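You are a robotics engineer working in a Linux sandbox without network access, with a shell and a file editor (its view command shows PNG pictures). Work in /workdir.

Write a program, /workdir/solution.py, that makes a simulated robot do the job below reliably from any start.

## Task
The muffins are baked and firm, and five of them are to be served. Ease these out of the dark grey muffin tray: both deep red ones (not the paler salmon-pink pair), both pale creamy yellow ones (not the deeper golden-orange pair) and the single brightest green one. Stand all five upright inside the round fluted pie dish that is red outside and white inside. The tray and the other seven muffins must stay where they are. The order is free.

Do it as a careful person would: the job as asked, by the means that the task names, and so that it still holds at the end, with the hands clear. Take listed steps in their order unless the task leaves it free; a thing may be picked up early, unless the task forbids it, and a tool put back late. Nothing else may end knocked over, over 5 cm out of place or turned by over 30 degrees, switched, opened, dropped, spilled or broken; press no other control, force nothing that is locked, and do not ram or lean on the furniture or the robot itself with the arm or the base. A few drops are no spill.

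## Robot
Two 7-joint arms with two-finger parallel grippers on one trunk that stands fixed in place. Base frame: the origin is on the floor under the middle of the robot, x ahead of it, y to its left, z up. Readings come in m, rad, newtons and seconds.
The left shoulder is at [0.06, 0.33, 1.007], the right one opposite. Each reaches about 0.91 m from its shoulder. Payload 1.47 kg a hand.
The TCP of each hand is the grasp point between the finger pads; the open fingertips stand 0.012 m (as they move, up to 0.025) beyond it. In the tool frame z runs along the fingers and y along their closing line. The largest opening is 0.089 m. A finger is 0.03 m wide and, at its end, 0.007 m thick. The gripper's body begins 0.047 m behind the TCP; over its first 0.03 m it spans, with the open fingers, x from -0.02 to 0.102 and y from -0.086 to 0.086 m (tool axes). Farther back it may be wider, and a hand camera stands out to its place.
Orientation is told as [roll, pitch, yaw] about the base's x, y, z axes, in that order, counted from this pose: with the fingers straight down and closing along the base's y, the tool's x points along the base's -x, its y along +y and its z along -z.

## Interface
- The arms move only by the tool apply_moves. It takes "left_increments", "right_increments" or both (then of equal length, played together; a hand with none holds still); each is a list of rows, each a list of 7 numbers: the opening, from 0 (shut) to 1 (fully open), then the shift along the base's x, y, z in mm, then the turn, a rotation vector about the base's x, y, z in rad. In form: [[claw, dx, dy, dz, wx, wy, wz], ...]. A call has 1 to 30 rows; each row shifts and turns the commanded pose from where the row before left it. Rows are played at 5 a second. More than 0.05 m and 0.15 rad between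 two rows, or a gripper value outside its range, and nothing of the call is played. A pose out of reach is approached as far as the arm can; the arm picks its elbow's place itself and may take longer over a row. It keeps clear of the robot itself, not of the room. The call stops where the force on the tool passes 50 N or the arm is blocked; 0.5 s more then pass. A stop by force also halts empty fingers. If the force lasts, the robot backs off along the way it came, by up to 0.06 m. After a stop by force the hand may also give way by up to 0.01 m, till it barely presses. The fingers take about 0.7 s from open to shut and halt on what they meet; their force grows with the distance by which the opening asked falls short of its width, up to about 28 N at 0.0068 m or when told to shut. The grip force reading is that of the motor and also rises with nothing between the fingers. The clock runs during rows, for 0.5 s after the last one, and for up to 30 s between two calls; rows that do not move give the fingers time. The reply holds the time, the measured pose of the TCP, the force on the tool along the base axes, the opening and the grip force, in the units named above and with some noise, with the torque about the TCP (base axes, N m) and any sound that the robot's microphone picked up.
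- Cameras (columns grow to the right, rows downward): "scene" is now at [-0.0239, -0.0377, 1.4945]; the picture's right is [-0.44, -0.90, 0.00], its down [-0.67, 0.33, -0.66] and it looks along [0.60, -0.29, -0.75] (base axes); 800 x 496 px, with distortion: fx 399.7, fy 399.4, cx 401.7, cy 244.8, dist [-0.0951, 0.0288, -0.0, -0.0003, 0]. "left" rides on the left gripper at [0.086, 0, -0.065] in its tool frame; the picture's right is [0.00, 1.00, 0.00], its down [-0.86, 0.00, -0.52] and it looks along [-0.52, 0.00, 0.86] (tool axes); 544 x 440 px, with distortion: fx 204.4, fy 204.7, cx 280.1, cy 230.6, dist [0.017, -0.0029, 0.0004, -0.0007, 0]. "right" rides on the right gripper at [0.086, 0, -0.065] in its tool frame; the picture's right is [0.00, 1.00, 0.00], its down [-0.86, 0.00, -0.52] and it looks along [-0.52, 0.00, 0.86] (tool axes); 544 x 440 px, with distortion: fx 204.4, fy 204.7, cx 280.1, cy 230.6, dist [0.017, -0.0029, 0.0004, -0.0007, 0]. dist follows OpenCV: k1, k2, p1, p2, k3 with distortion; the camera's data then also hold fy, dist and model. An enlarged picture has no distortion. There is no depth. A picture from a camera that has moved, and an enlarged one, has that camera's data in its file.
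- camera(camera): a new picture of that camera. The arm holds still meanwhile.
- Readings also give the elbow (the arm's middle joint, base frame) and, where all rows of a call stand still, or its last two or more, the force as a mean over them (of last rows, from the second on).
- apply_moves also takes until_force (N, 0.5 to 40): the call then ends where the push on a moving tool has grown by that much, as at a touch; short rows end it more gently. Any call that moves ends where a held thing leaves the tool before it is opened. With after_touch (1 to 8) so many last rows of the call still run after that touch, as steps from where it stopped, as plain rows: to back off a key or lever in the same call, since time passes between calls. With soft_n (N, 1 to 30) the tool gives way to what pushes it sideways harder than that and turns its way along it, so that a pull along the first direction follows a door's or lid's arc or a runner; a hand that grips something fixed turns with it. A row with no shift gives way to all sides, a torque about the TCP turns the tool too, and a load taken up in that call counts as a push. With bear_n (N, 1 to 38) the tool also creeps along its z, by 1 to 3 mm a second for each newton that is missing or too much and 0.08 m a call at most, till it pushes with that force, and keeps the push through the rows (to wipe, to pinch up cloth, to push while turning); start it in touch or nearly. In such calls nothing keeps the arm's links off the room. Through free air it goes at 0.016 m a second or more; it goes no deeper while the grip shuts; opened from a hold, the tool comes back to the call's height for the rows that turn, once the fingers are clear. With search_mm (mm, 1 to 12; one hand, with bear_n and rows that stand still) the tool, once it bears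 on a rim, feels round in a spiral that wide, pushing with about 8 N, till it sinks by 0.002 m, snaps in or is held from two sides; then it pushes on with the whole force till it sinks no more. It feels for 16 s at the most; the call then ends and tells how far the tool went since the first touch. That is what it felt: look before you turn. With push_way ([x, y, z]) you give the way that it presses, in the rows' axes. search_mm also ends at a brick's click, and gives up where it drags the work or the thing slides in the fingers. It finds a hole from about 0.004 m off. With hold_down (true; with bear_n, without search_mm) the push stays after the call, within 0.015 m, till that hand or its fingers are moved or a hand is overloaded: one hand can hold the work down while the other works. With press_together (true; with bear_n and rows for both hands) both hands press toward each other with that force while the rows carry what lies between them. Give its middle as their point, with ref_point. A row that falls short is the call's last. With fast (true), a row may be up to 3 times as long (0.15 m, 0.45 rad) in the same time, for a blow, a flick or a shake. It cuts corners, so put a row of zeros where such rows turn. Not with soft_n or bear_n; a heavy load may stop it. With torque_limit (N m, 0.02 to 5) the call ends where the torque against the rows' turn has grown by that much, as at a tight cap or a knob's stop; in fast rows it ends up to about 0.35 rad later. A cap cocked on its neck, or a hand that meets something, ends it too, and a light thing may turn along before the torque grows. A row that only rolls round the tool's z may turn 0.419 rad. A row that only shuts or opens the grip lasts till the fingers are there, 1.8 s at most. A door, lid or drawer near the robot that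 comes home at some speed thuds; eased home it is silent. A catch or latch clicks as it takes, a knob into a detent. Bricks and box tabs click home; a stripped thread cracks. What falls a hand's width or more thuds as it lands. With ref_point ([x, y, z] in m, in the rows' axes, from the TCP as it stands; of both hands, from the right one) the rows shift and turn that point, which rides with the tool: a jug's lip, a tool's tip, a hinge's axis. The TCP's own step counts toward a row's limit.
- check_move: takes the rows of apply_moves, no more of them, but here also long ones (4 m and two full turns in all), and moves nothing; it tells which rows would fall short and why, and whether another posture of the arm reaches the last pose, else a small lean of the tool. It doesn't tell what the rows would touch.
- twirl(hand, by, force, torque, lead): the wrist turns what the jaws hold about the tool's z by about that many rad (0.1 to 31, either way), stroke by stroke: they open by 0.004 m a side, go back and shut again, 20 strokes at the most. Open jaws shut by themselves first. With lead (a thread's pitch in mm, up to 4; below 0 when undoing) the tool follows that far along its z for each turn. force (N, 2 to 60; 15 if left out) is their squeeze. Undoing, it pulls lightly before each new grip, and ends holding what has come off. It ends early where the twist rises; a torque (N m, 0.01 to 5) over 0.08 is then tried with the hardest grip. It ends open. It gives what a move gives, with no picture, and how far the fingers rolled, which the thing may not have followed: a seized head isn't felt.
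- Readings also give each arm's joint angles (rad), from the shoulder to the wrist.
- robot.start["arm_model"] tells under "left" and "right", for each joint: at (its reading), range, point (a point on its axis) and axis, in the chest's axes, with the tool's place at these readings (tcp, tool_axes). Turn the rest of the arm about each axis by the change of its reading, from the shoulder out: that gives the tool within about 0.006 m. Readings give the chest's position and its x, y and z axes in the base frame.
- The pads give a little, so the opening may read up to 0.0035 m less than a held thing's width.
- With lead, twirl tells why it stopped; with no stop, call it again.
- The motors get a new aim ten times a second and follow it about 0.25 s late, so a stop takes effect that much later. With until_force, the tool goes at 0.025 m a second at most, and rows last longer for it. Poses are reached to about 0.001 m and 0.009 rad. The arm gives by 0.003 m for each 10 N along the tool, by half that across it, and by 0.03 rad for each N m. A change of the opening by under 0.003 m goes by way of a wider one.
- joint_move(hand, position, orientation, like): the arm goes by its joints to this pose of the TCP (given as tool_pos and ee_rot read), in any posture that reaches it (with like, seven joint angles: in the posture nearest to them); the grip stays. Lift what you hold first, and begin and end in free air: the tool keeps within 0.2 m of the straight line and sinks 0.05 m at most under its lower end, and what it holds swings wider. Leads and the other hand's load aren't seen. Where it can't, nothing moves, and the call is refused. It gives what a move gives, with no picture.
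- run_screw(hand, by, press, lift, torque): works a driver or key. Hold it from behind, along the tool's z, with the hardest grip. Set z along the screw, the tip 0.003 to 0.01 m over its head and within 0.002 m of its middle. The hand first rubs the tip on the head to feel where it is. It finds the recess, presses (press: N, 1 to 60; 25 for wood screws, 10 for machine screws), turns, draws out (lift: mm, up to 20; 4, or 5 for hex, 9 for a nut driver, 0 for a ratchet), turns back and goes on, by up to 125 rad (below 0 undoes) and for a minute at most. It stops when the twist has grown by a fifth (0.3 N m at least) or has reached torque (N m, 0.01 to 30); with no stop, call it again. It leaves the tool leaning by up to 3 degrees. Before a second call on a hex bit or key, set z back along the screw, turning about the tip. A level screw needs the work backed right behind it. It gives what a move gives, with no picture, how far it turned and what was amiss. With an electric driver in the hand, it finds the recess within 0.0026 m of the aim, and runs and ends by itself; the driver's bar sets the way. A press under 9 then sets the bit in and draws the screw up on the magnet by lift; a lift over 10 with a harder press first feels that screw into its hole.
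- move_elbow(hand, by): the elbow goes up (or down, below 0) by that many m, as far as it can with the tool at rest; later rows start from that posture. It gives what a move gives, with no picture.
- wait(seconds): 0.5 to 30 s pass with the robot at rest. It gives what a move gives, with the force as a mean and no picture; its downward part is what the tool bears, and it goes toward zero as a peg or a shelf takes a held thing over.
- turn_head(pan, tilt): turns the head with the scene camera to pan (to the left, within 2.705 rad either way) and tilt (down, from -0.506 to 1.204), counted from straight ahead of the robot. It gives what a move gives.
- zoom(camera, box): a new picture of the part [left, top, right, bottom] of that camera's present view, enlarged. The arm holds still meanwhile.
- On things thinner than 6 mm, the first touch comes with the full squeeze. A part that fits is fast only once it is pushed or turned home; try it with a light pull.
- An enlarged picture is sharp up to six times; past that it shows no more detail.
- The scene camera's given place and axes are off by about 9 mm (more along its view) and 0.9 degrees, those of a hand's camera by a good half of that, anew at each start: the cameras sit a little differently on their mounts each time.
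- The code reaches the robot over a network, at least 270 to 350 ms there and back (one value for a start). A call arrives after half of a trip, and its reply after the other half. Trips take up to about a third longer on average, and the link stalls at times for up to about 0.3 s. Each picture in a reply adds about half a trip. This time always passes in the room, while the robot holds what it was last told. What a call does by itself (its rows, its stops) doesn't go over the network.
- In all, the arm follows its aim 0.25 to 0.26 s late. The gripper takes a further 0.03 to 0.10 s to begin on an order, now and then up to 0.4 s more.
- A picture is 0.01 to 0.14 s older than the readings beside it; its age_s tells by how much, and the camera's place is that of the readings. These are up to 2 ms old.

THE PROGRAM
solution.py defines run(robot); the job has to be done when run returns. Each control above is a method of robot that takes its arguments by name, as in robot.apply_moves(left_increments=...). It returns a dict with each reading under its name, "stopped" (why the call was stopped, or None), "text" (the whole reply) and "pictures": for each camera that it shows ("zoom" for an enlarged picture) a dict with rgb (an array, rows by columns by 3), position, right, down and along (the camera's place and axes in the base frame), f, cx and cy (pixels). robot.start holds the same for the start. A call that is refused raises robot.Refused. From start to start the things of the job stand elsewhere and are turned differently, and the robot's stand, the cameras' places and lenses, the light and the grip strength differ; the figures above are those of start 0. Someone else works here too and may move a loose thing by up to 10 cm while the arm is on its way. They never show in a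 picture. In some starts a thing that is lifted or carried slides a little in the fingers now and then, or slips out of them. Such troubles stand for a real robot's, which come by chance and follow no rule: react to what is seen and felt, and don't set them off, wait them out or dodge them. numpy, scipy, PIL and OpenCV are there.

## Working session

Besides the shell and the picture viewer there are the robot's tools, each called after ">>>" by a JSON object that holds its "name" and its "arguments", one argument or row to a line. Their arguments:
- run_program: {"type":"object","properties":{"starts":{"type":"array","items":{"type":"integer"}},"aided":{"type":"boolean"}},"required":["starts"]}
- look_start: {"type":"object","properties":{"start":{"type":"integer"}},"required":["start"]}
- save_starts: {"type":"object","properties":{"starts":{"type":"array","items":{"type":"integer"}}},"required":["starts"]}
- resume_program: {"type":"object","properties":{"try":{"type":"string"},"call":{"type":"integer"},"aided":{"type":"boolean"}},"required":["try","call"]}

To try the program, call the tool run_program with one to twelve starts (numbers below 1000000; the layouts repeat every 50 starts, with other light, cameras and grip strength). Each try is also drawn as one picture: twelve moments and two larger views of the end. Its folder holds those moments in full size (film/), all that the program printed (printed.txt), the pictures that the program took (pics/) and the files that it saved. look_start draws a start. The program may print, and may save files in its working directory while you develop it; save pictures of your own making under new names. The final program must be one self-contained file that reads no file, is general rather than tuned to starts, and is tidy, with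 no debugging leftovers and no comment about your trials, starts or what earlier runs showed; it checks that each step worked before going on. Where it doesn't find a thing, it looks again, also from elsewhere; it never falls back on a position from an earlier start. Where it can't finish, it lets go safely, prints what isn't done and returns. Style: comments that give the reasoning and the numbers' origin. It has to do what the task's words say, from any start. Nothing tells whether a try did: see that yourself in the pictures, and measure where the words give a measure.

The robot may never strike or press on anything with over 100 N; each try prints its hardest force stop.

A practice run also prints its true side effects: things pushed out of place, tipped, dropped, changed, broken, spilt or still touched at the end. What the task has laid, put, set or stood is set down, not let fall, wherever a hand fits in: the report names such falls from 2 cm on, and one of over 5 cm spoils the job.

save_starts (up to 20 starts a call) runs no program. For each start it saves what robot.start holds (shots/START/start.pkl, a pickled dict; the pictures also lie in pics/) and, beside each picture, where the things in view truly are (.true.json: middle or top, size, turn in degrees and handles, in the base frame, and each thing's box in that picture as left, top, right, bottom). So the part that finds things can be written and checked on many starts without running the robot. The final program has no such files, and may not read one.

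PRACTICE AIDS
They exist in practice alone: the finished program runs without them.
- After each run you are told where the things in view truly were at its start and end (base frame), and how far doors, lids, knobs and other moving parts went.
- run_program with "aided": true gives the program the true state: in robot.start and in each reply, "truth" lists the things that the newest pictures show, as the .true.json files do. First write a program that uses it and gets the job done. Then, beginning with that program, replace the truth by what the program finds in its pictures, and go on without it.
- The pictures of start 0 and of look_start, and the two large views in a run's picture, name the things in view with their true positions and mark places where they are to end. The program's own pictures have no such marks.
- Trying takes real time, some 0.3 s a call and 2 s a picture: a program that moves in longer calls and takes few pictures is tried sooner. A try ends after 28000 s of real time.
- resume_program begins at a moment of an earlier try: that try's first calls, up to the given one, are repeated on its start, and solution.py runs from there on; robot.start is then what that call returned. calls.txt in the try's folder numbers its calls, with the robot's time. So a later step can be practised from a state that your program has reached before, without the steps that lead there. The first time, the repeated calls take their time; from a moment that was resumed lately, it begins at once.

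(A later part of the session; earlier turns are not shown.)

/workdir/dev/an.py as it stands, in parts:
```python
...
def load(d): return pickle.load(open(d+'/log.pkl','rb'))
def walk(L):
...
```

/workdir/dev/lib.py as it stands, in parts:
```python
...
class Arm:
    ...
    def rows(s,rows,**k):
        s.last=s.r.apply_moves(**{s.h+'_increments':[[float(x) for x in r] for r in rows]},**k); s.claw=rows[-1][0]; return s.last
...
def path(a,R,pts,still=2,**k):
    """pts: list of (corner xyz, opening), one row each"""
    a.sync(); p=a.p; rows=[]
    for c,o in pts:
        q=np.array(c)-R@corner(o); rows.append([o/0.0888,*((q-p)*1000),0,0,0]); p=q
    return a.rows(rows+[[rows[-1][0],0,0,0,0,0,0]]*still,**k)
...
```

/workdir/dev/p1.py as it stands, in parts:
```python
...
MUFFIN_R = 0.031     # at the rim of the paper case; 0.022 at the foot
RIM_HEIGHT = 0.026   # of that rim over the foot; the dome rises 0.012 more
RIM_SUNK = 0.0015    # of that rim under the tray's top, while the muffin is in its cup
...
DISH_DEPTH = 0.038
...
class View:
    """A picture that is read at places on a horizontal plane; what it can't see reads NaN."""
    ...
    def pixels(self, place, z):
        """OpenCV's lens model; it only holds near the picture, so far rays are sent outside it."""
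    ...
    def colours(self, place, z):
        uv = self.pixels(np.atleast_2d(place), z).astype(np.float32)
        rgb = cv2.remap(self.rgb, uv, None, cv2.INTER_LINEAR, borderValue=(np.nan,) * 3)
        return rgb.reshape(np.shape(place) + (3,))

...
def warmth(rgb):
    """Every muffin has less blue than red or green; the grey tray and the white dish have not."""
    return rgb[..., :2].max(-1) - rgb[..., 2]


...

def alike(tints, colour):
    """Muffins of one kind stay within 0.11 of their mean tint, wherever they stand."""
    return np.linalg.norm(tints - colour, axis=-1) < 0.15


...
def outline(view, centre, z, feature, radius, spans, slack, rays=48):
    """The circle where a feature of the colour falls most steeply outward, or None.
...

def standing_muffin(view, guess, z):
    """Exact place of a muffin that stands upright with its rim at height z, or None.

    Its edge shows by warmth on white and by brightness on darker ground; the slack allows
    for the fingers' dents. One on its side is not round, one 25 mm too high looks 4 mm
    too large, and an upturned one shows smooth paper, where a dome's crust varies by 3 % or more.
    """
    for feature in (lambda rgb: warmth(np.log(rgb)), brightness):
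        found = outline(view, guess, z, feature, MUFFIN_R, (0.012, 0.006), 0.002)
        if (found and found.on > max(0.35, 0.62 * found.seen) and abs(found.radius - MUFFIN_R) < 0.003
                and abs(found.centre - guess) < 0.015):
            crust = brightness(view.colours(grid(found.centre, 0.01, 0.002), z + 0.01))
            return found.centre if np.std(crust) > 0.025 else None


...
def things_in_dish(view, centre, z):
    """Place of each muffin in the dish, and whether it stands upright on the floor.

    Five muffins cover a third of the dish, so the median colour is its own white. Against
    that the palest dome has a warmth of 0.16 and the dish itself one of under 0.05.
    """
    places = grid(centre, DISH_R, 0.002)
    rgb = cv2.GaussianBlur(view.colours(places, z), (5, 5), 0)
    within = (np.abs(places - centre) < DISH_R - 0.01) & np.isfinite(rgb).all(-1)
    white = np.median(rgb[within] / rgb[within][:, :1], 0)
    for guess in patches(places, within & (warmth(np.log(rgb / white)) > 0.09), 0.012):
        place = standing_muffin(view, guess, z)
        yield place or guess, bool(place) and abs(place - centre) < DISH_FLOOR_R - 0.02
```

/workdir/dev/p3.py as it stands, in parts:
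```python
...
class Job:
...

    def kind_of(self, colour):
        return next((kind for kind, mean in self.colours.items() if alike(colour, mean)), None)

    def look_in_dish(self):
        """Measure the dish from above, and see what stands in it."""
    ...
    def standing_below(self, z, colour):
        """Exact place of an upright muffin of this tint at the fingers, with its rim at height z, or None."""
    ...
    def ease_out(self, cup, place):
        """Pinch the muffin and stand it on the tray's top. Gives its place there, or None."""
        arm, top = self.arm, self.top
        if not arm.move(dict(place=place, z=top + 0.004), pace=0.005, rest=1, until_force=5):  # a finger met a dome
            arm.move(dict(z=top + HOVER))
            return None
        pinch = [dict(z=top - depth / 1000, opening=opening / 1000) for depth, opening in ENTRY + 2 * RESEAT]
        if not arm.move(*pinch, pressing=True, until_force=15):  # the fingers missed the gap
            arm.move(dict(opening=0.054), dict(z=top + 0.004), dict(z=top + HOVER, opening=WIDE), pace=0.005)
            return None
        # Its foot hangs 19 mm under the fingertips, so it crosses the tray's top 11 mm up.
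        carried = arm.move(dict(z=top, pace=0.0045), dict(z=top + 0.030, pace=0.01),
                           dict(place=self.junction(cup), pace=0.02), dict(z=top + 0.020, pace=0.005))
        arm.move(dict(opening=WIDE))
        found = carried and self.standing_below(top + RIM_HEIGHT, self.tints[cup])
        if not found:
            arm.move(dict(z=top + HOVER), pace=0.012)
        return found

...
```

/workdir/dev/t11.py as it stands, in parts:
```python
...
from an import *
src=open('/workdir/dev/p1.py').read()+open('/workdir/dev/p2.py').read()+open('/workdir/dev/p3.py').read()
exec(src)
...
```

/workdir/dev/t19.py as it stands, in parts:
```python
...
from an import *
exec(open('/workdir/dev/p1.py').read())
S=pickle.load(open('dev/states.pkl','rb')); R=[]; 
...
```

```bash
cd /workdir && cat > dev/t35.py <<'E'
import sys,pickle; sys.path.insert(0,'dev')
exec(''.join(open(f'dev/p{i}.py').read() for i in (1,2,3)))
D=pickle.load(open('dev/dishpics.pkl','rb')); C=pickle.load(open('dev/cals.pkl','rb')); R=pickle.load(open('dev/dishrows.pkl','rb'))
V={}
for r in R:
    d=D[r['k']]
    if r['k'] not in V: V={r['k']:View(d['pic'],C[d['run']]['mount'],d['op'])}
    v=V[r['k']]
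    t=min([t for t in d['truth'] if t['name'].endswith('muffin')],key=lambda t:abs(complex(*t['centre'][:2])-r['place']))
    h=t['top_z']-t['centre'][2]
    r['c2']='side' if h>0.025 else 'down' if r['spread']<0.022 else 'up'
    for s in (0.001,0.0013,0.002):
        for fn,feature in (('w',lambda rgb: warmth(np.log(rgb))),('b',brightness)):
            f=outline(v,r['place'],r['z'],feature,MUFFIN_R,(0.012,0.006),s)
            r[fn,s]=(f.on/f.seen,f.radius) if f else (0,0)
for key in [(fn,s) for fn in 'wb' for s in (0.001,0.0013,0.002)]:
    print(key)
    for c in ('up','side'):
        a=np.array([r[key] for r in R if r['c2']==c])
        print('  ',c,len(a),'on',np.round(np.percentile(a[:,0],[0,0.5,1,5,50,90,100]),2),'r',np.round(np.percentile(a[:,1]*1000,[0,1,50,99,100]),1))
print([(r['run'][5:],r['i'],r['name'][:3],np.round(r['w',0.001],3).tolist()) for r in R if r['c2']=='up' and r['w',0.001][0]<0.58])
print([(r['run'][5:],r['i'],r['name'][:3],np.round(r['w',0.001],3).tolist()) for r in R if r['c2']=='side' and r['w',0.001][0]>0.45])
E
time python dev/t35.py 2>&1 | grep -v Warn
```

```text
('w', 0.001)
   up 933 on [0.35 0.53 0.58 0.65 0.73 0.77 0.92] r [29.9 30.3 31.2 31.7 31.8]
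   side 18 on [0.27 0.27 0.27 0.29 0.41 0.52 0.58] r [27.2 27.3 28.8 30.9 30.9]
('w', 0.0013)
   up 933 on [0.42 0.62 0.65 0.69 0.75 0.81 0.96] r [29.3 30.3 31.1 31.7 31.7]
   side 18 on [0.31 0.32 0.32 0.35 0.48 0.61 0.67] r [24.  24.7 29.1 31.  31.1]
('w', 0.002)
   up 933 on [0.56 0.7  0.73 0.75 0.81 0.88 1.  ] r [29.8 30.2 31.  31.5 31.6]
   side 18 on [0.48 0.48 0.48 0.48 0.62 0.75 0.79] r [27.2 27.2 28.8 31.1 31.1]
('b', 0.001)
   up 933 on [0.4  0.53 0.56 0.62 0.71 0.77 0.88] r [29.  29.1 29.8 30.3 30.3]
   side 18 on [0.23 0.24 0.25 0.34 0.42 0.66 0.71] r [21.6 22.4 27.7 29.5 29.5]
('b', 0.0013)
   up 933 on [0.44 0.57 0.62 0.69 0.77 0.81 0.94] r [27.6 29.  29.7 30.2 30.2]
   side 18 on [0.27 0.28 0.3  0.41 0.5  0.7  0.79] r [21.5 22.3 27.6 29.5 29.6]
('b', 0.002)
   up 933 on [0.56 0.69 0.73 0.75 0.83 0.9  1.  ] r [27.5 28.7 29.5 29.9 30. ]
   side 18 on [0.56 0.56 0.56 0.56 0.7  0.8  0.94] r [21.1 22.  27.3 29.  29. ]
[('012_start36', 109, 'bri', [0.5, 0.031]), ('016_start24', 75, 'bri', [0.438, 0.03]), ('016_start24', 79, 'bri', [0.375, 0.03]), ('016_start24', 91, 'bri', [0.354, 0.03]), ('016_start24', 107, 'yel', [0.562, 0.031]), ('016_start24', 107, 'bri', [0.396, 0.03]), ('016_start38', 75, 'yel', [0.542, 0.031]), ('021_start7', 115, 'red', [0.562, 0.03]), ('024_start36', 121, 'bri', [0.562, 0.031])]
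[('016_start25', 75, 'yel', [0.583, 0.029]), ('016_start25', 107, 'yel', [0.521, 0.03]), ('016_start26', 75, 'red', [0.479, 0.028]), ('016_start26', 107, 'red', [0.5, 0.029]), ('024_start12', 137, 'yel', [0.521, 0.028]), ('024_start12', 153, 'yel', [0.5, 0.028])]
real	1m54.290s
user	1m51.650s
sys	0m0.851s
```

```bash
cd /workdir && cat > dev/t36.py <<'E'
import sys,pickle; sys.path.insert(0,'dev')
from an import load
exec(''.join(open(f'dev/p{i}.py').read() for i in (1,2,3)))
C=pickle.load(open('dev/cals.pkl','rb')); rows=[]
for r in sorted(C):
    if r[5:8] not in ('013','020','021','023','024'): continue
    L=load(r); op=0.088; c0=C[r]; top=c0['level']+RIM_SUNK
    for i,d in enumerate(L):
        op=d.get('right_opening',op)
        if d.get('call')!='camera' or 'right' not in d['pictures'] or not 0.058<op<0.08: continue
        v=None
        for t in d['truth']:
            if not t['name'].endswith('muffin'): continue
            c=t['centre']; p=complex(*c[:2]); o=d['pictures']['right']; 
            if 0.97<c[2]<1.005 or t['top_z']-c[2]>0.0205: continue
            v=v or View(o,c0['mount'],op)
            uv=v.pixels(np.array([p]),c[2])[0]
            if abs(uv[0]-280)>25 or not 200<uv[1]<330: continue
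            z=top+RIM_HEIGHT+(0.002 if op>0.07 else 0) if c[2]>1 else top-0.012-DISH_DEPTH+RIM_HEIGHT-0.003
            res=[]
            for feature in (lambda rgb: warmth(np.log(rgb)),brightness):
                f=outline(v,p,z,feature,MUFFIN_R,(0.012,0.006),0.002)
                res+= [f.on/f.seen,f.radius*1000] if f else [0,0]
            rows.append((('T' if c[2]>1 else 'D' if c[2]>0.962 else 'C')+('s' if op>0.07 else ''),*res,r,i))
for k in sorted({r[0] for r in rows}):
    a=np.array([r[1:5] for r in rows if r[0]==k]); print(k,len(a))
    for j,n in enumerate(('w on','w r','b on','b r')): print('   ',n,np.round(np.percentile(a[:,j],[0,1,5,50,95,100]),2))
    for lo in (28,29):
        ok=((a[:,0]>0.62)&(a[:,1]>lo)&(a[:,1]<34))|((a[:,2]>0.62)&(a[:,3]>lo)&(a[:,3]<34)); print('   lo',lo,'pass',ok.mean())
E
time python dev/t36.py 2>&1 | grep -v Warn
```

```text
Cs 7
    w on [0.5  0.51 0.54 0.69 0.81 0.83]
    w r [27.65 27.81 28.47 31.98 33.12 33.15]
    b on [0.73 0.73 0.75 0.79 0.81 0.81]
    b r [27.44 27.52 27.87 29.23 29.56 29.58]
   lo 28 pass 1.0
   lo 29 pass 0.8571428571428571
T 202
    w on [0.38 0.44 0.48 0.94 1.   1.  ]
    w r [30.54 30.61 30.81 31.54 33.51 42.37]
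    b on [0.88 0.91 0.93 1.   1.   1.  ]
    b r [29.48 29.55 29.78 30.29 30.8  31.29]
   lo 28 pass 1.0
   lo 29 pass 1.0
Ts 15
    w on [0.52 0.53 0.56 0.75 0.9  0.9 ]
    w r [29.97 29.99 30.04 30.76 31.88 32.1 ]
    b on [0.69 0.69 0.7  0.79 0.9  0.9 ]
    b r [28.2  28.35 28.97 29.66 30.01 30.14]
   lo 28 pass 1.0
   lo 29 pass 0.9333333333333333
real	0m18.675s
user	0m15.550s
sys	0m1.998s
```

```bash
cd /workdir && grep -n "FAULT\|ease_out\|hover" runs/024_start11/out.txt | cut -c1-120; python dev/an.py runs/024_start11 36 50; echo; python dev/an.py runs/024_start11 108 128
```

```text
4:15 hover_over_cup (0.519-0.371j) 
5:FAULT 15 off {'off': 0.035j}
6:18 ease_out None 
7:20 hover_over_cup (0.516-0.369j) 
10:24 hover_over_cup (0.518-0.287j) 
12:29 ease_out (0.477-0.328j) 
18:40 hover_over_cup (0.434-0.287j) 
19:FAULT 40 off {'off': 0.04}
20:45 ease_out False 
21:47 hover_over_cup (0.434-0.286j) 
24:51 hover_over_cup (0.518-0.202j) 
26:56 ease_out (0.474-0.244j) 
32:67 hover_over_cup (0.432-0.202j) 
34:72 ease_out (0.477-0.243j) 
40:83 hover_over_cup (0.516-0.368j) 
41:FAULT 83 off {'off': -0.02j}
43:89 ease_out None 
44:91 hover_over_cup (0.52-0.371j) 
47:95 hover_over_cup (0.434-0.289j) 
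49:100 ease_out (0.476-0.326j) 
55:111 hover_over_cup (0.519-0.371j) 
56:116 ease_out False 
57:118 hover_over_cup (0.52-0.371j) 
60:122 hover_over_cup (0.52-0.371j) 
62:127 ease_out (0.476-0.322j) 
36 apply_ g t84 c [ 0.425 -0.734  1.115] o89 g0.0 Fz-0.6 ('yel', [87, -76, -150], '') None 
37 camera g t84 c [ 0.425 -0.734  1.115] o89 g0.0 Fz-0.6 ('yel', [87, -76, -150], '') None 
38 apply_ g t88 c [ 0.435 -0.288  1.042] o64 g0.1 Fz0.2 ('red', [0, 0, -53], '') 0 
39 camera g t88 c [ 0.435 -0.288  1.042] o64 g0.1 Fz0.2 ('red', [0, 0, -53], '') 0 
40 apply_ g t92 c [ 0.461 -0.255  1.001] o64 g0.0 Fz-0.5 ('red', [-26, -33, -12], '') 0 
41 apply_ g t99 c [ 0.462 -0.257  0.989] o43 g2.5 Fz12.2 ('red', [-27, -30, -8], '') 1 
42 apply_ g t101 c [ 0.46  -0.256  0.995] o44 g1.1 Fz2.1 ('red', [-25, -31, -9], '') 0 stopped in row 5 (right hand
43 apply_ g t103 c [ 0.46  -0.257  0.994] o64 g0.5 Fz1.2 ('red', [-25, -30, -7], '') 0 
44 apply_ g t104 c [ 0.459 -0.255  1.042] o64 g0.1 Fz-0.2 ('red', [-24, -32, -53], '') 0 
45 apply_ g t105 c [ 0.435 -0.286  1.04 ] o64 g0.1 Fz-0.4 ('red', [0, -1, -51], '') 0 
46 camera g t105 c [ 0.435 -0.286  1.04 ] o64 g0.1 Fz-0.4 ('red', [0, -1, -51], '') 0 
47 apply_ g t110 c [ 0.426 -0.735  1.116] o89 g0.1 Fz0.4 ('yel', [86, -75, -151], '') None 
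48 camera g t110 c [ 0.426 -0.735  1.116] o89 g0.1 Fz0.4 ('yel', [86, -75, -151], '') None 
49 apply_ g t115 c [ 0.516 -0.202  1.04 ] o64 g0.1 Fz0.0 ('yel', [1, -1, -51], '') 0 
50 camera g t115 c [ 0.516 -0.202  1.04 ] o64 g0.1 Fz0.0 ('yel', [1, -1, -51], '') 0 

108 camera g t252 c [ 0.425 -0.734  1.118] o89 g0.0 Fz0.5 ('red', [26, 26, -153], '') None 
109 apply_ g t257 c [ 0.521 -0.37   1.041] o64 g0.1 Fz0.0 ('bri', [-1, -3, -52], '') 0 
110 camera g t257 c [ 0.521 -0.37   1.041] o64 g0.1 Fz0.0 ('bri', [-1, -3, -52], '') 0 
111 apply_ g t260 c [ 0.518 -0.371  1.001] o64 g0.1 Fz-0.6 ('bri', [2, -2, -12], '') 0 
112 apply_ g t268 c [ 0.519 -0.37   0.983] o42 g3.7 Fz2.9 ('bri', [-2, -1, 2], '') 4 
113 apply_ g t270 c [ 0.507 -0.36   1.029] o44 g0.1 Fz0.1 ('bri', [14, -12, -42], '') 5 stopped in row 10 (right han
114 apply_ g t272 c [ 0.507 -0.36   1.028] o64 g0.1 Fz0.1 ('bri', [14, -12, -41], '') 5 
115 apply_ g t273 c [ 0.507 -0.36   1.039] o64 g0.0 Fz1.0 ('bri', [14, -12, -52], '') 5 
116 apply_ g t274 c [ 0.518 -0.37   1.041] o64 g0.1 Fz-0.3 ('bri', [3, -2, -54], '') 5 
117 camera g t274 c [ 0.518 -0.37   1.041] o64 g0.1 Fz-0.3 ('bri', [3, -2, -54], '') 5 
118 apply_ g t279 c [ 0.427 -0.731  1.114] o89 g0.0 Fz0.2 ('red', [24, 23, -149], '') None 
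119 camera g t279 c [ 0.427 -0.731  1.114] o89 g0.0 Fz0.2 ('red', [24, 23, -149], '') None 
120 apply_ g t283 c [ 0.517 -0.371  1.041] o64 g0.1 Fz-0.5 ('bri', [4, -1, -54], '') 5 
121 camera g t283 c [ 0.517 -0.371  1.041] o64 g0.1 Fz-0.5 ('bri', [4, -1, -54], '') 5 
122 apply_ g t286 c [ 0.521 -0.37   1.002] o64 g0.1 Fz0.6 ('bri', [0, -2, -15], '') 5 
123 apply_ g t294 c [ 0.521 -0.372  0.984] o42 g3.1 Fz2.8 ('bri', [1, 1, 2], '') 5 
124 apply_ g t297 c [ 0.475 -0.326  1.019] o42 g2.2 Fz0.4 ('bri', [2, 0, -1], '') 4 
125 apply_ g t299 c [ 0.475 -0.326  1.017] o64 g0.1 Fz-0.7 ('bri', [2, 1, -1], '') 2 
126 camera g t299 c [ 0.475 -0.326  1.017] o64 g0.1 Fz-0.7 ('bri', [1, 2, -1], '') 1 
127 apply_ g t301 c [ 0.477 -0.322  1.009] o64 g0.1 Fz0.2 ('bri', [-1, -2, 6], '') 0 
128 apply_ g t302 c [ 0.476 -0.322  1.009] o47 g1.8 Fz0.9 ('bri', [-1, 0, 6], '') 0 
```

```bash
cd /workdir && cat > dev/t37.py <<'E'
import sys,glob; sys.path.insert(0,'dev')
from an import *
for dr in sorted(sum([glob.glob('runs/%s_*'%a) for a in sys.argv[1:]],[])):
    try: L=load(dr)
    except Exception: continue
    T=[(i,tin['tilt'],tin) for i,d,l,c,m,tin in walk(L) if tin]
    if not T: continue
    g=lambda t:np.array(t.get('centre',t.get('top')))
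    print(dr[5:],'max tilt',max(t for _,t,_ in T),'end',T[-1][1],'shift',np.round((g(T[-1][2])-g(T[0][2]))*1000).astype(int),[(i,t) for i,t,_ in T if t>1][:8])
E
python dev/t37.py 012 013 020 021 023 024
```

```text
012_start0 max tilt 5 end 0 shift [-1  0  1] [(19, 3), (82, 4), (83, 4), (84, 5), (85, 2)]
012_start1 max tilt 5 end 5 shift [ 0 -2  2] [(19, 2), (95, 5), (96, 5), (97, 5), (98, 5), (99, 4), (100, 5), (101, 5)]
012_start10 max tilt 5 end 2 shift [-1  0  1] [(88, 4), (89, 4), (90, 5), (91, 3), (95, 2), (99, 2)]
012_start12 max tilt 5 end 1 shift [0 0 1] [(19, 2), (94, 4), (95, 5), (96, 5), (97, 2)]
012_start16 max tilt 5 end 1 shift [0 0 1] [(19, 2), (94, 4), (95, 4), (96, 5)]
012_start27 max tilt 5 end 0 shift [-1  0  1] [(19, 2), (94, 4), (95, 4), (96, 5), (97, 2)]
012_start3 max tilt 5 end 3 shift [ 0 -1  1] [(19, 2), (95, 4), (96, 4), (97, 4), (98, 5), (99, 4), (100, 4), (101, 3)]
012_start36 max tilt 5 end 2 shift [-2 -1  1] [(18, 3), (19, 3), (94, 4), (95, 4), (96, 5), (97, 3), (98, 2), (99, 2)]
012_start4 max tilt 5 end 1 shift [-1  0  1] [(19, 2), (94, 4), (95, 4), (96, 5)]
012_start7 max tilt 5 end 1 shift [-1  0  1] [(19, 2), (94, 5), (95, 4), (96, 5), (97, 3)]
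013_start11 max tilt 2 end 0 shift [0 0 0] [(18, 2), (78, 2)]
013_start13 max tilt 3 end 0 shift [0 0 0] [(18, 2), (78, 3)]
013_start14 max tilt 4 end 4 shift [ 0 -1  1] [(18, 3), (78, 2), (83, 4)]
013_start15 max tilt 2 end 0 shift [-1  0  0] [(18, 2), (78, 2)]
013_start17 max tilt 2 end 0 shift [-2  1  0] [(86, 2), (94, 2), (144, 2)]
013_start18 max tilt 7 end 0 shift [0 1 0] [(18, 3), (78, 4), (86, 3), (94, 2), (102, 2), (110, 3), (120, 2), (128, 7)]
013_start19 max tilt 2 end 1 shift [0 0 1] [(78, 2)]
013_start2 max tilt 4 end 0 shift [-4 -1  0] [(18, 2), (78, 3), (86, 2), (94, 2), (102, 2), (110, 2), (120, 4), (128, 2)]
013_start5 max tilt 3 end 0 shift [0 0 0] [(18, 3), (78, 3)]
013_start6 max tilt 2 end 0 shift [0 0 1] [(18, 2), (78, 2)]
013_start8 max tilt 3 end 0 shift [-1  0  0] [(78, 3)]
013_start9 max tilt 3 end 0 shift [0 0 0] [(18, 3), (78, 3)]
020_start1034 max tilt 0 end 0 shift [-1  1  0] []
020_start1139 max tilt 0 end 0 shift [0 1 0] []
020_start1210 max tilt 0 end 0 shift [-1  1  0] []
020_start13 max tilt 0 end 0 shift [0 0 0] []
020_start15 max tilt 0 end 0 shift [0 0 0] []
020_start27 max tilt 0 end 0 shift [0 0 0] []
020_start7 max tilt 0 end 0 shift [ 0 -1  1] []
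020_start732 max tilt 0 end 0 shift [-1  1  0] []
021_start0 max tilt 0 end 0 shift [-1  1  0] []
021_start1 max tilt 0 end 0 shift [-4  0  0] []
021_start3 max tilt 0 end 0 shift [-1  1  0] []
021_start4 max tilt 0 end 0 shift [0 1 0] []
021_start5 max tilt 0 end 0 shift [3 2 0] []
021_start6 max tilt 0 end 0 shift [0 1 0] []
021_start7 max tilt 0 end 0 shift [0 0 0] []
021_start9 max tilt 1 end 1 shift [ 1 -1  1] []
023_start0 max tilt 2 end 2 shift [-1  0  1] [(270, 2), (271, 2), (272, 2), (273, 2), (274, 2), (275, 2), (276, 2)]
023_start1 max tilt 1 end 0 shift [-5  1  0] []
023_start15 max tilt 0 end 0 shift [0 0 0] []
023_start21 max tilt 2 end 2 shift [ 1 -1  1] [(149, 2), (150, 2), (151, 2), (152, 2), (153, 2), (154, 2), (155, 2), (156, 2)]
023_start27 max tilt 1 end 0 shift [-1  0  0] []
023_start3 max tilt 0 end 0 shift [-1  2  0] []
023_start4 max tilt 0 end 0 shift [-1  0  0] []
023_start9 max tilt 1 end 1 shift [0 0 1] []
024_start10 max tilt 0 end 0 shift [-1  1  0] []
024_start11 max tilt 5 end 0 shift [-3  2  0] [(84, 4), (112, 4), (113, 5), (114, 5), (115, 5), (116, 5), (117, 5), (120, 5)]
024_start12 max tilt 0 end 0 shift [-1  1  0] []
024_start14 max tilt 1 end 0 shift [ 1 -1  1] []
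024_start17 max tilt 0 end 0 shift [-2  2  0] []
024_start2 max tilt 0 end 0 shift [0 0 0] []
024_start36 max tilt 0 end 0 shift [0 0 0] []
024_start8 max tilt 0 end 0 shift [0 0 0] []
```

```bash
cd /workdir && sed -i 's/for s in (0.001,0.0013,0.002):/for s in (0.002,):/; /^for key in/,$d' dev/t35.py && cat >> dev/t35.py <<'E'
pickle.dump(R,open('dev/dishrows2.pkl','wb'))
for on in (0.62,0.65,0.68,0.7):
  for tol in (0.003,0.002,0.0015):
    ok=lambda r:any(r[f,0.002][0]>on and abs(r[f,0.002][1]-MUFFIN_R)<tol for f in 'wb')
    print(on,tol,'up failing',[(r['run'][5:],r['i']) for r in R if r['c2']=='up' and not ok(r)][:7],'side passing',[(r['run'][5:],r['i'],r['name'][:3]) for r in R if r['c2']=='side' and ok(r) and r['off']<0.078 and r['med']<0.2])
E
python dev/t35.py 2>&1 | grep -v Warn | sed "s/'//g; s/_start/:/g"
```

```text
0.62 0.003 up failing [] side passing [(016:24, 79, yel), (016:24, 91, yel), (016:24, 107, yel)]
0.62 0.002 up failing [(016:24, 75), (016:24, 91), (016:24, 107)] side passing [(016:24, 79, yel), (016:24, 91, yel), (016:24, 107, yel)]
0.62 0.0015 up failing [(016:24, 75), (016:24, 91), (016:24, 107)] side passing [(016:24, 79, yel), (016:24, 91, yel), (016:24, 107, yel)]
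0.65 0.003 up failing [(016:24, 75)] side passing [(016:24, 91, yel), (016:24, 107, yel)]
0.65 0.002 up failing [(016:24, 75), (016:24, 91), (016:24, 107)] side passing [(016:24, 107, yel)]
0.65 0.0015 up failing [(016:24, 75), (016:24, 91), (016:24, 107)] side passing [(016:24, 107, yel)]
0.68 0.003 up failing [(016:24, 75), (016:24, 107)] side passing [(016:24, 107, yel)]
0.68 0.002 up failing [(016:24, 75), (016:24, 91), (016:24, 107)] side passing []
0.68 0.0015 up failing [(016:24, 75), (016:24, 91), (016:24, 107)] side passing []
0.7 0.003 up failing [(016:24, 75), (016:24, 79), (016:24, 91), (016:24, 107), (016:38, 75)] side passing [(016:24, 107, yel)]
0.7 0.002 up failing [(016:24, 75), (016:24, 79), (016:24, 91), (016:24, 107), (016:38, 75)] side passing []
0.7 0.0015 up failing [(016:24, 75), (016:24, 79), (016:24, 91), (016:24, 107), (016:38, 75)] side passing []
```

```bash
cd /workdir && python - <<'E'
import re
s=open('dev/p1.py').read()
s=s.replace('''def alike(tints, colour):
    """Muffins of one kind stay within 0.11 of their mean tint, wherever they stand."""
    return np.linalg.norm(tints - colour, axis=-1) < 0.15
''','''def alike(tints, colour, within=0.15):
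    """Muffins of one kind stay within 0.12 of their mean tint, wherever they stand."""
    return np.linalg.norm(tints - colour, axis=-1) < within
''')
s=s.replace('''def standing_muffin(view, guess, z):
    """Exact place of a muffin that stands upright with its rim at height z, or None.

    Its edge shows by warmth on white and by brightness on darker ground; the slack allows
    for the fingers' dents. One on its side is not round, one 25 mm too high looks 4 mm
    too large, and an upturned one shows smooth paper, where a dome's crust varies by 3 % or more.
    """
    for feature in (lambda rgb: warmth(np.log(rgb)), brightness):
        found = outline(view, guess, z, feature, MUFFIN_R, (0.012, 0.006), 0.002)
        if (found and found.on > max(0.35, 0.62 * found.seen) and abs(found.radius - MUFFIN_R) < 0.003
''','''def standing_muffin(view, guess, z, share=0.62, play=0.003):
    """Exact place of a muffin that stands upright with its rim at height z, or None.

    Its edge shows by warmth on white and by brightness on darker ground. That share of it
    must be round (the fingers' dents take up a fifth), with the right radius give or take
    the play. One on its side is not round, one 25 mm too high looks 4 mm too large, and
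    an upturned one shows smooth paper, where a dome's crust varies by 3 % or more.
    """
    for feature in (lambda rgb: warmth(np.log(rgb)), brightness):
        found = outline(view, guess, z, feature, MUFFIN_R, (0.012, 0.006), 0.002)
        if (found and found.on > max(0.35, share * found.seen) and abs(found.radius - MUFFIN_R) < play
''')
s=s.replace('''        place = standing_muffin(view, guess, z)
        yield''','''        place = standing_muffin(view, guess, z, share=0.68, play=0.002)  # plain ground allows a stricter test
        yield''')
open('dev/p1.py','w').write(s)
s=open('dev/p3.py').read()
s=s.replace('''    def kind_of(self, colour):
        return next((kind for kind, mean in self.colours.items() if alike(colour, mean)), None)
''','''    def kind_of(self, colour):
        """The three wanted kinds are far apart in tint, so this test may be a wide one."""
        return next((kind for kind, mean in self.colours.items() if alike(colour, mean, within=0.2)), None)
''')
s=s.replace('''        found = carried and self.standing_below(top + RIM_HEIGHT, self.tints[cup])
''','''        found = self.standing_below(top + RIM_HEIGHT, self.tints[cup]) if carried else None
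''')
open('dev/p3.py','w').write(s)
E
grep -n "share\|within" dev/p1.py dev/p3.py | cut -c1-150; awk 'length>120' dev/p?.py
cat > dev/t38.py <<'E'
import sys,glob,os; sys.path.insert(0,'dev')
from an import *
for dr in sorted(glob.glob('runs/0*')):
    if not os.path.exists(dr+'/log.pkl'): continue
    try: L=load(dr)
    except Exception: continue
    last={}
    for i,d in enumerate(L):
        if not isinstance(d,dict): continue
        T=d.get('truth',[]) or []
        names=[t['name'] for t in T]
        for t in T:
            if t['name'].endswith('muffin') or names.count(t['name'])>1: continue
            p=t.get('centre',t.get('top'))
            if p is None: continue
            p=np.array(p)
            if t['name'] in last and np.linalg.norm(p-last[t['name']])>0.012: print(dr,i,t['name'],np.round(p-last[t['name']],3))
            last[t['name']]=p
E
python dev/t38.py | head -40
```

```text
dev/p1.py:183:# colours from the same camera, which share its cast.
dev/p1.py:214:def alike(tints, colour, within=0.15):
dev/p1.py:215:    """Muffins of one kind stay within 0.12 of their mean tint, wherever they stand."""
dev/p1.py:216:    return np.linalg.norm(tints - colour, axis=-1) < within
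dev/p1.py:246:Circle = namedtuple("Circle", "centre radius on seen")  # on, seen: shares of the whole round
dev/p1.py:252:    It is sought within each of the spans of the last guess in turn; slack is how far
dev/p1.py:290:def standing_muffin(view, guess, z, share=0.62, play=0.003):
dev/p1.py:293:    Its edge shows by warmth on white and by brightness on darker ground. That share of it
dev/p1.py:300:        if (found and found.on > max(0.35, share * found.seen) and abs(found.radius - MUFFIN_R) < play
dev/p1.py:429:    within = (np.abs(places - centre) < DISH_R - 0.01) & np.isfinite(rgb).all(-1)
dev/p1.py:430:    white = np.median(rgb[within] / rgb[within][:, :1], 0)
dev/p1.py:431:    for guess in patches(places, within & (warmth(np.log(rgb / white)) > 0.09), 0.012):
dev/p1.py:432:        place = standing_muffin(view, guess, z, share=0.68, play=0.002)  # plain ground allows a stricter test
dev/p3.py:145:        return next((kind for kind, mean in self.colours.items() if alike(colour, mean, within=0.2)), None)
```

```bash
cd /workdir && cat dev/p1.py dev/p2.py dev/p3.py > solution.py && python -c "import ast,sys;ast.parse(open('solution.py').read());import solution" && python -m pyflakes solution.py 2>/dev/null; wc -l solution.py; for i in 1 2 3; do cp dev/p$i.py dev/p${i}_025.py; done
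```

```text
935 solution.py
```

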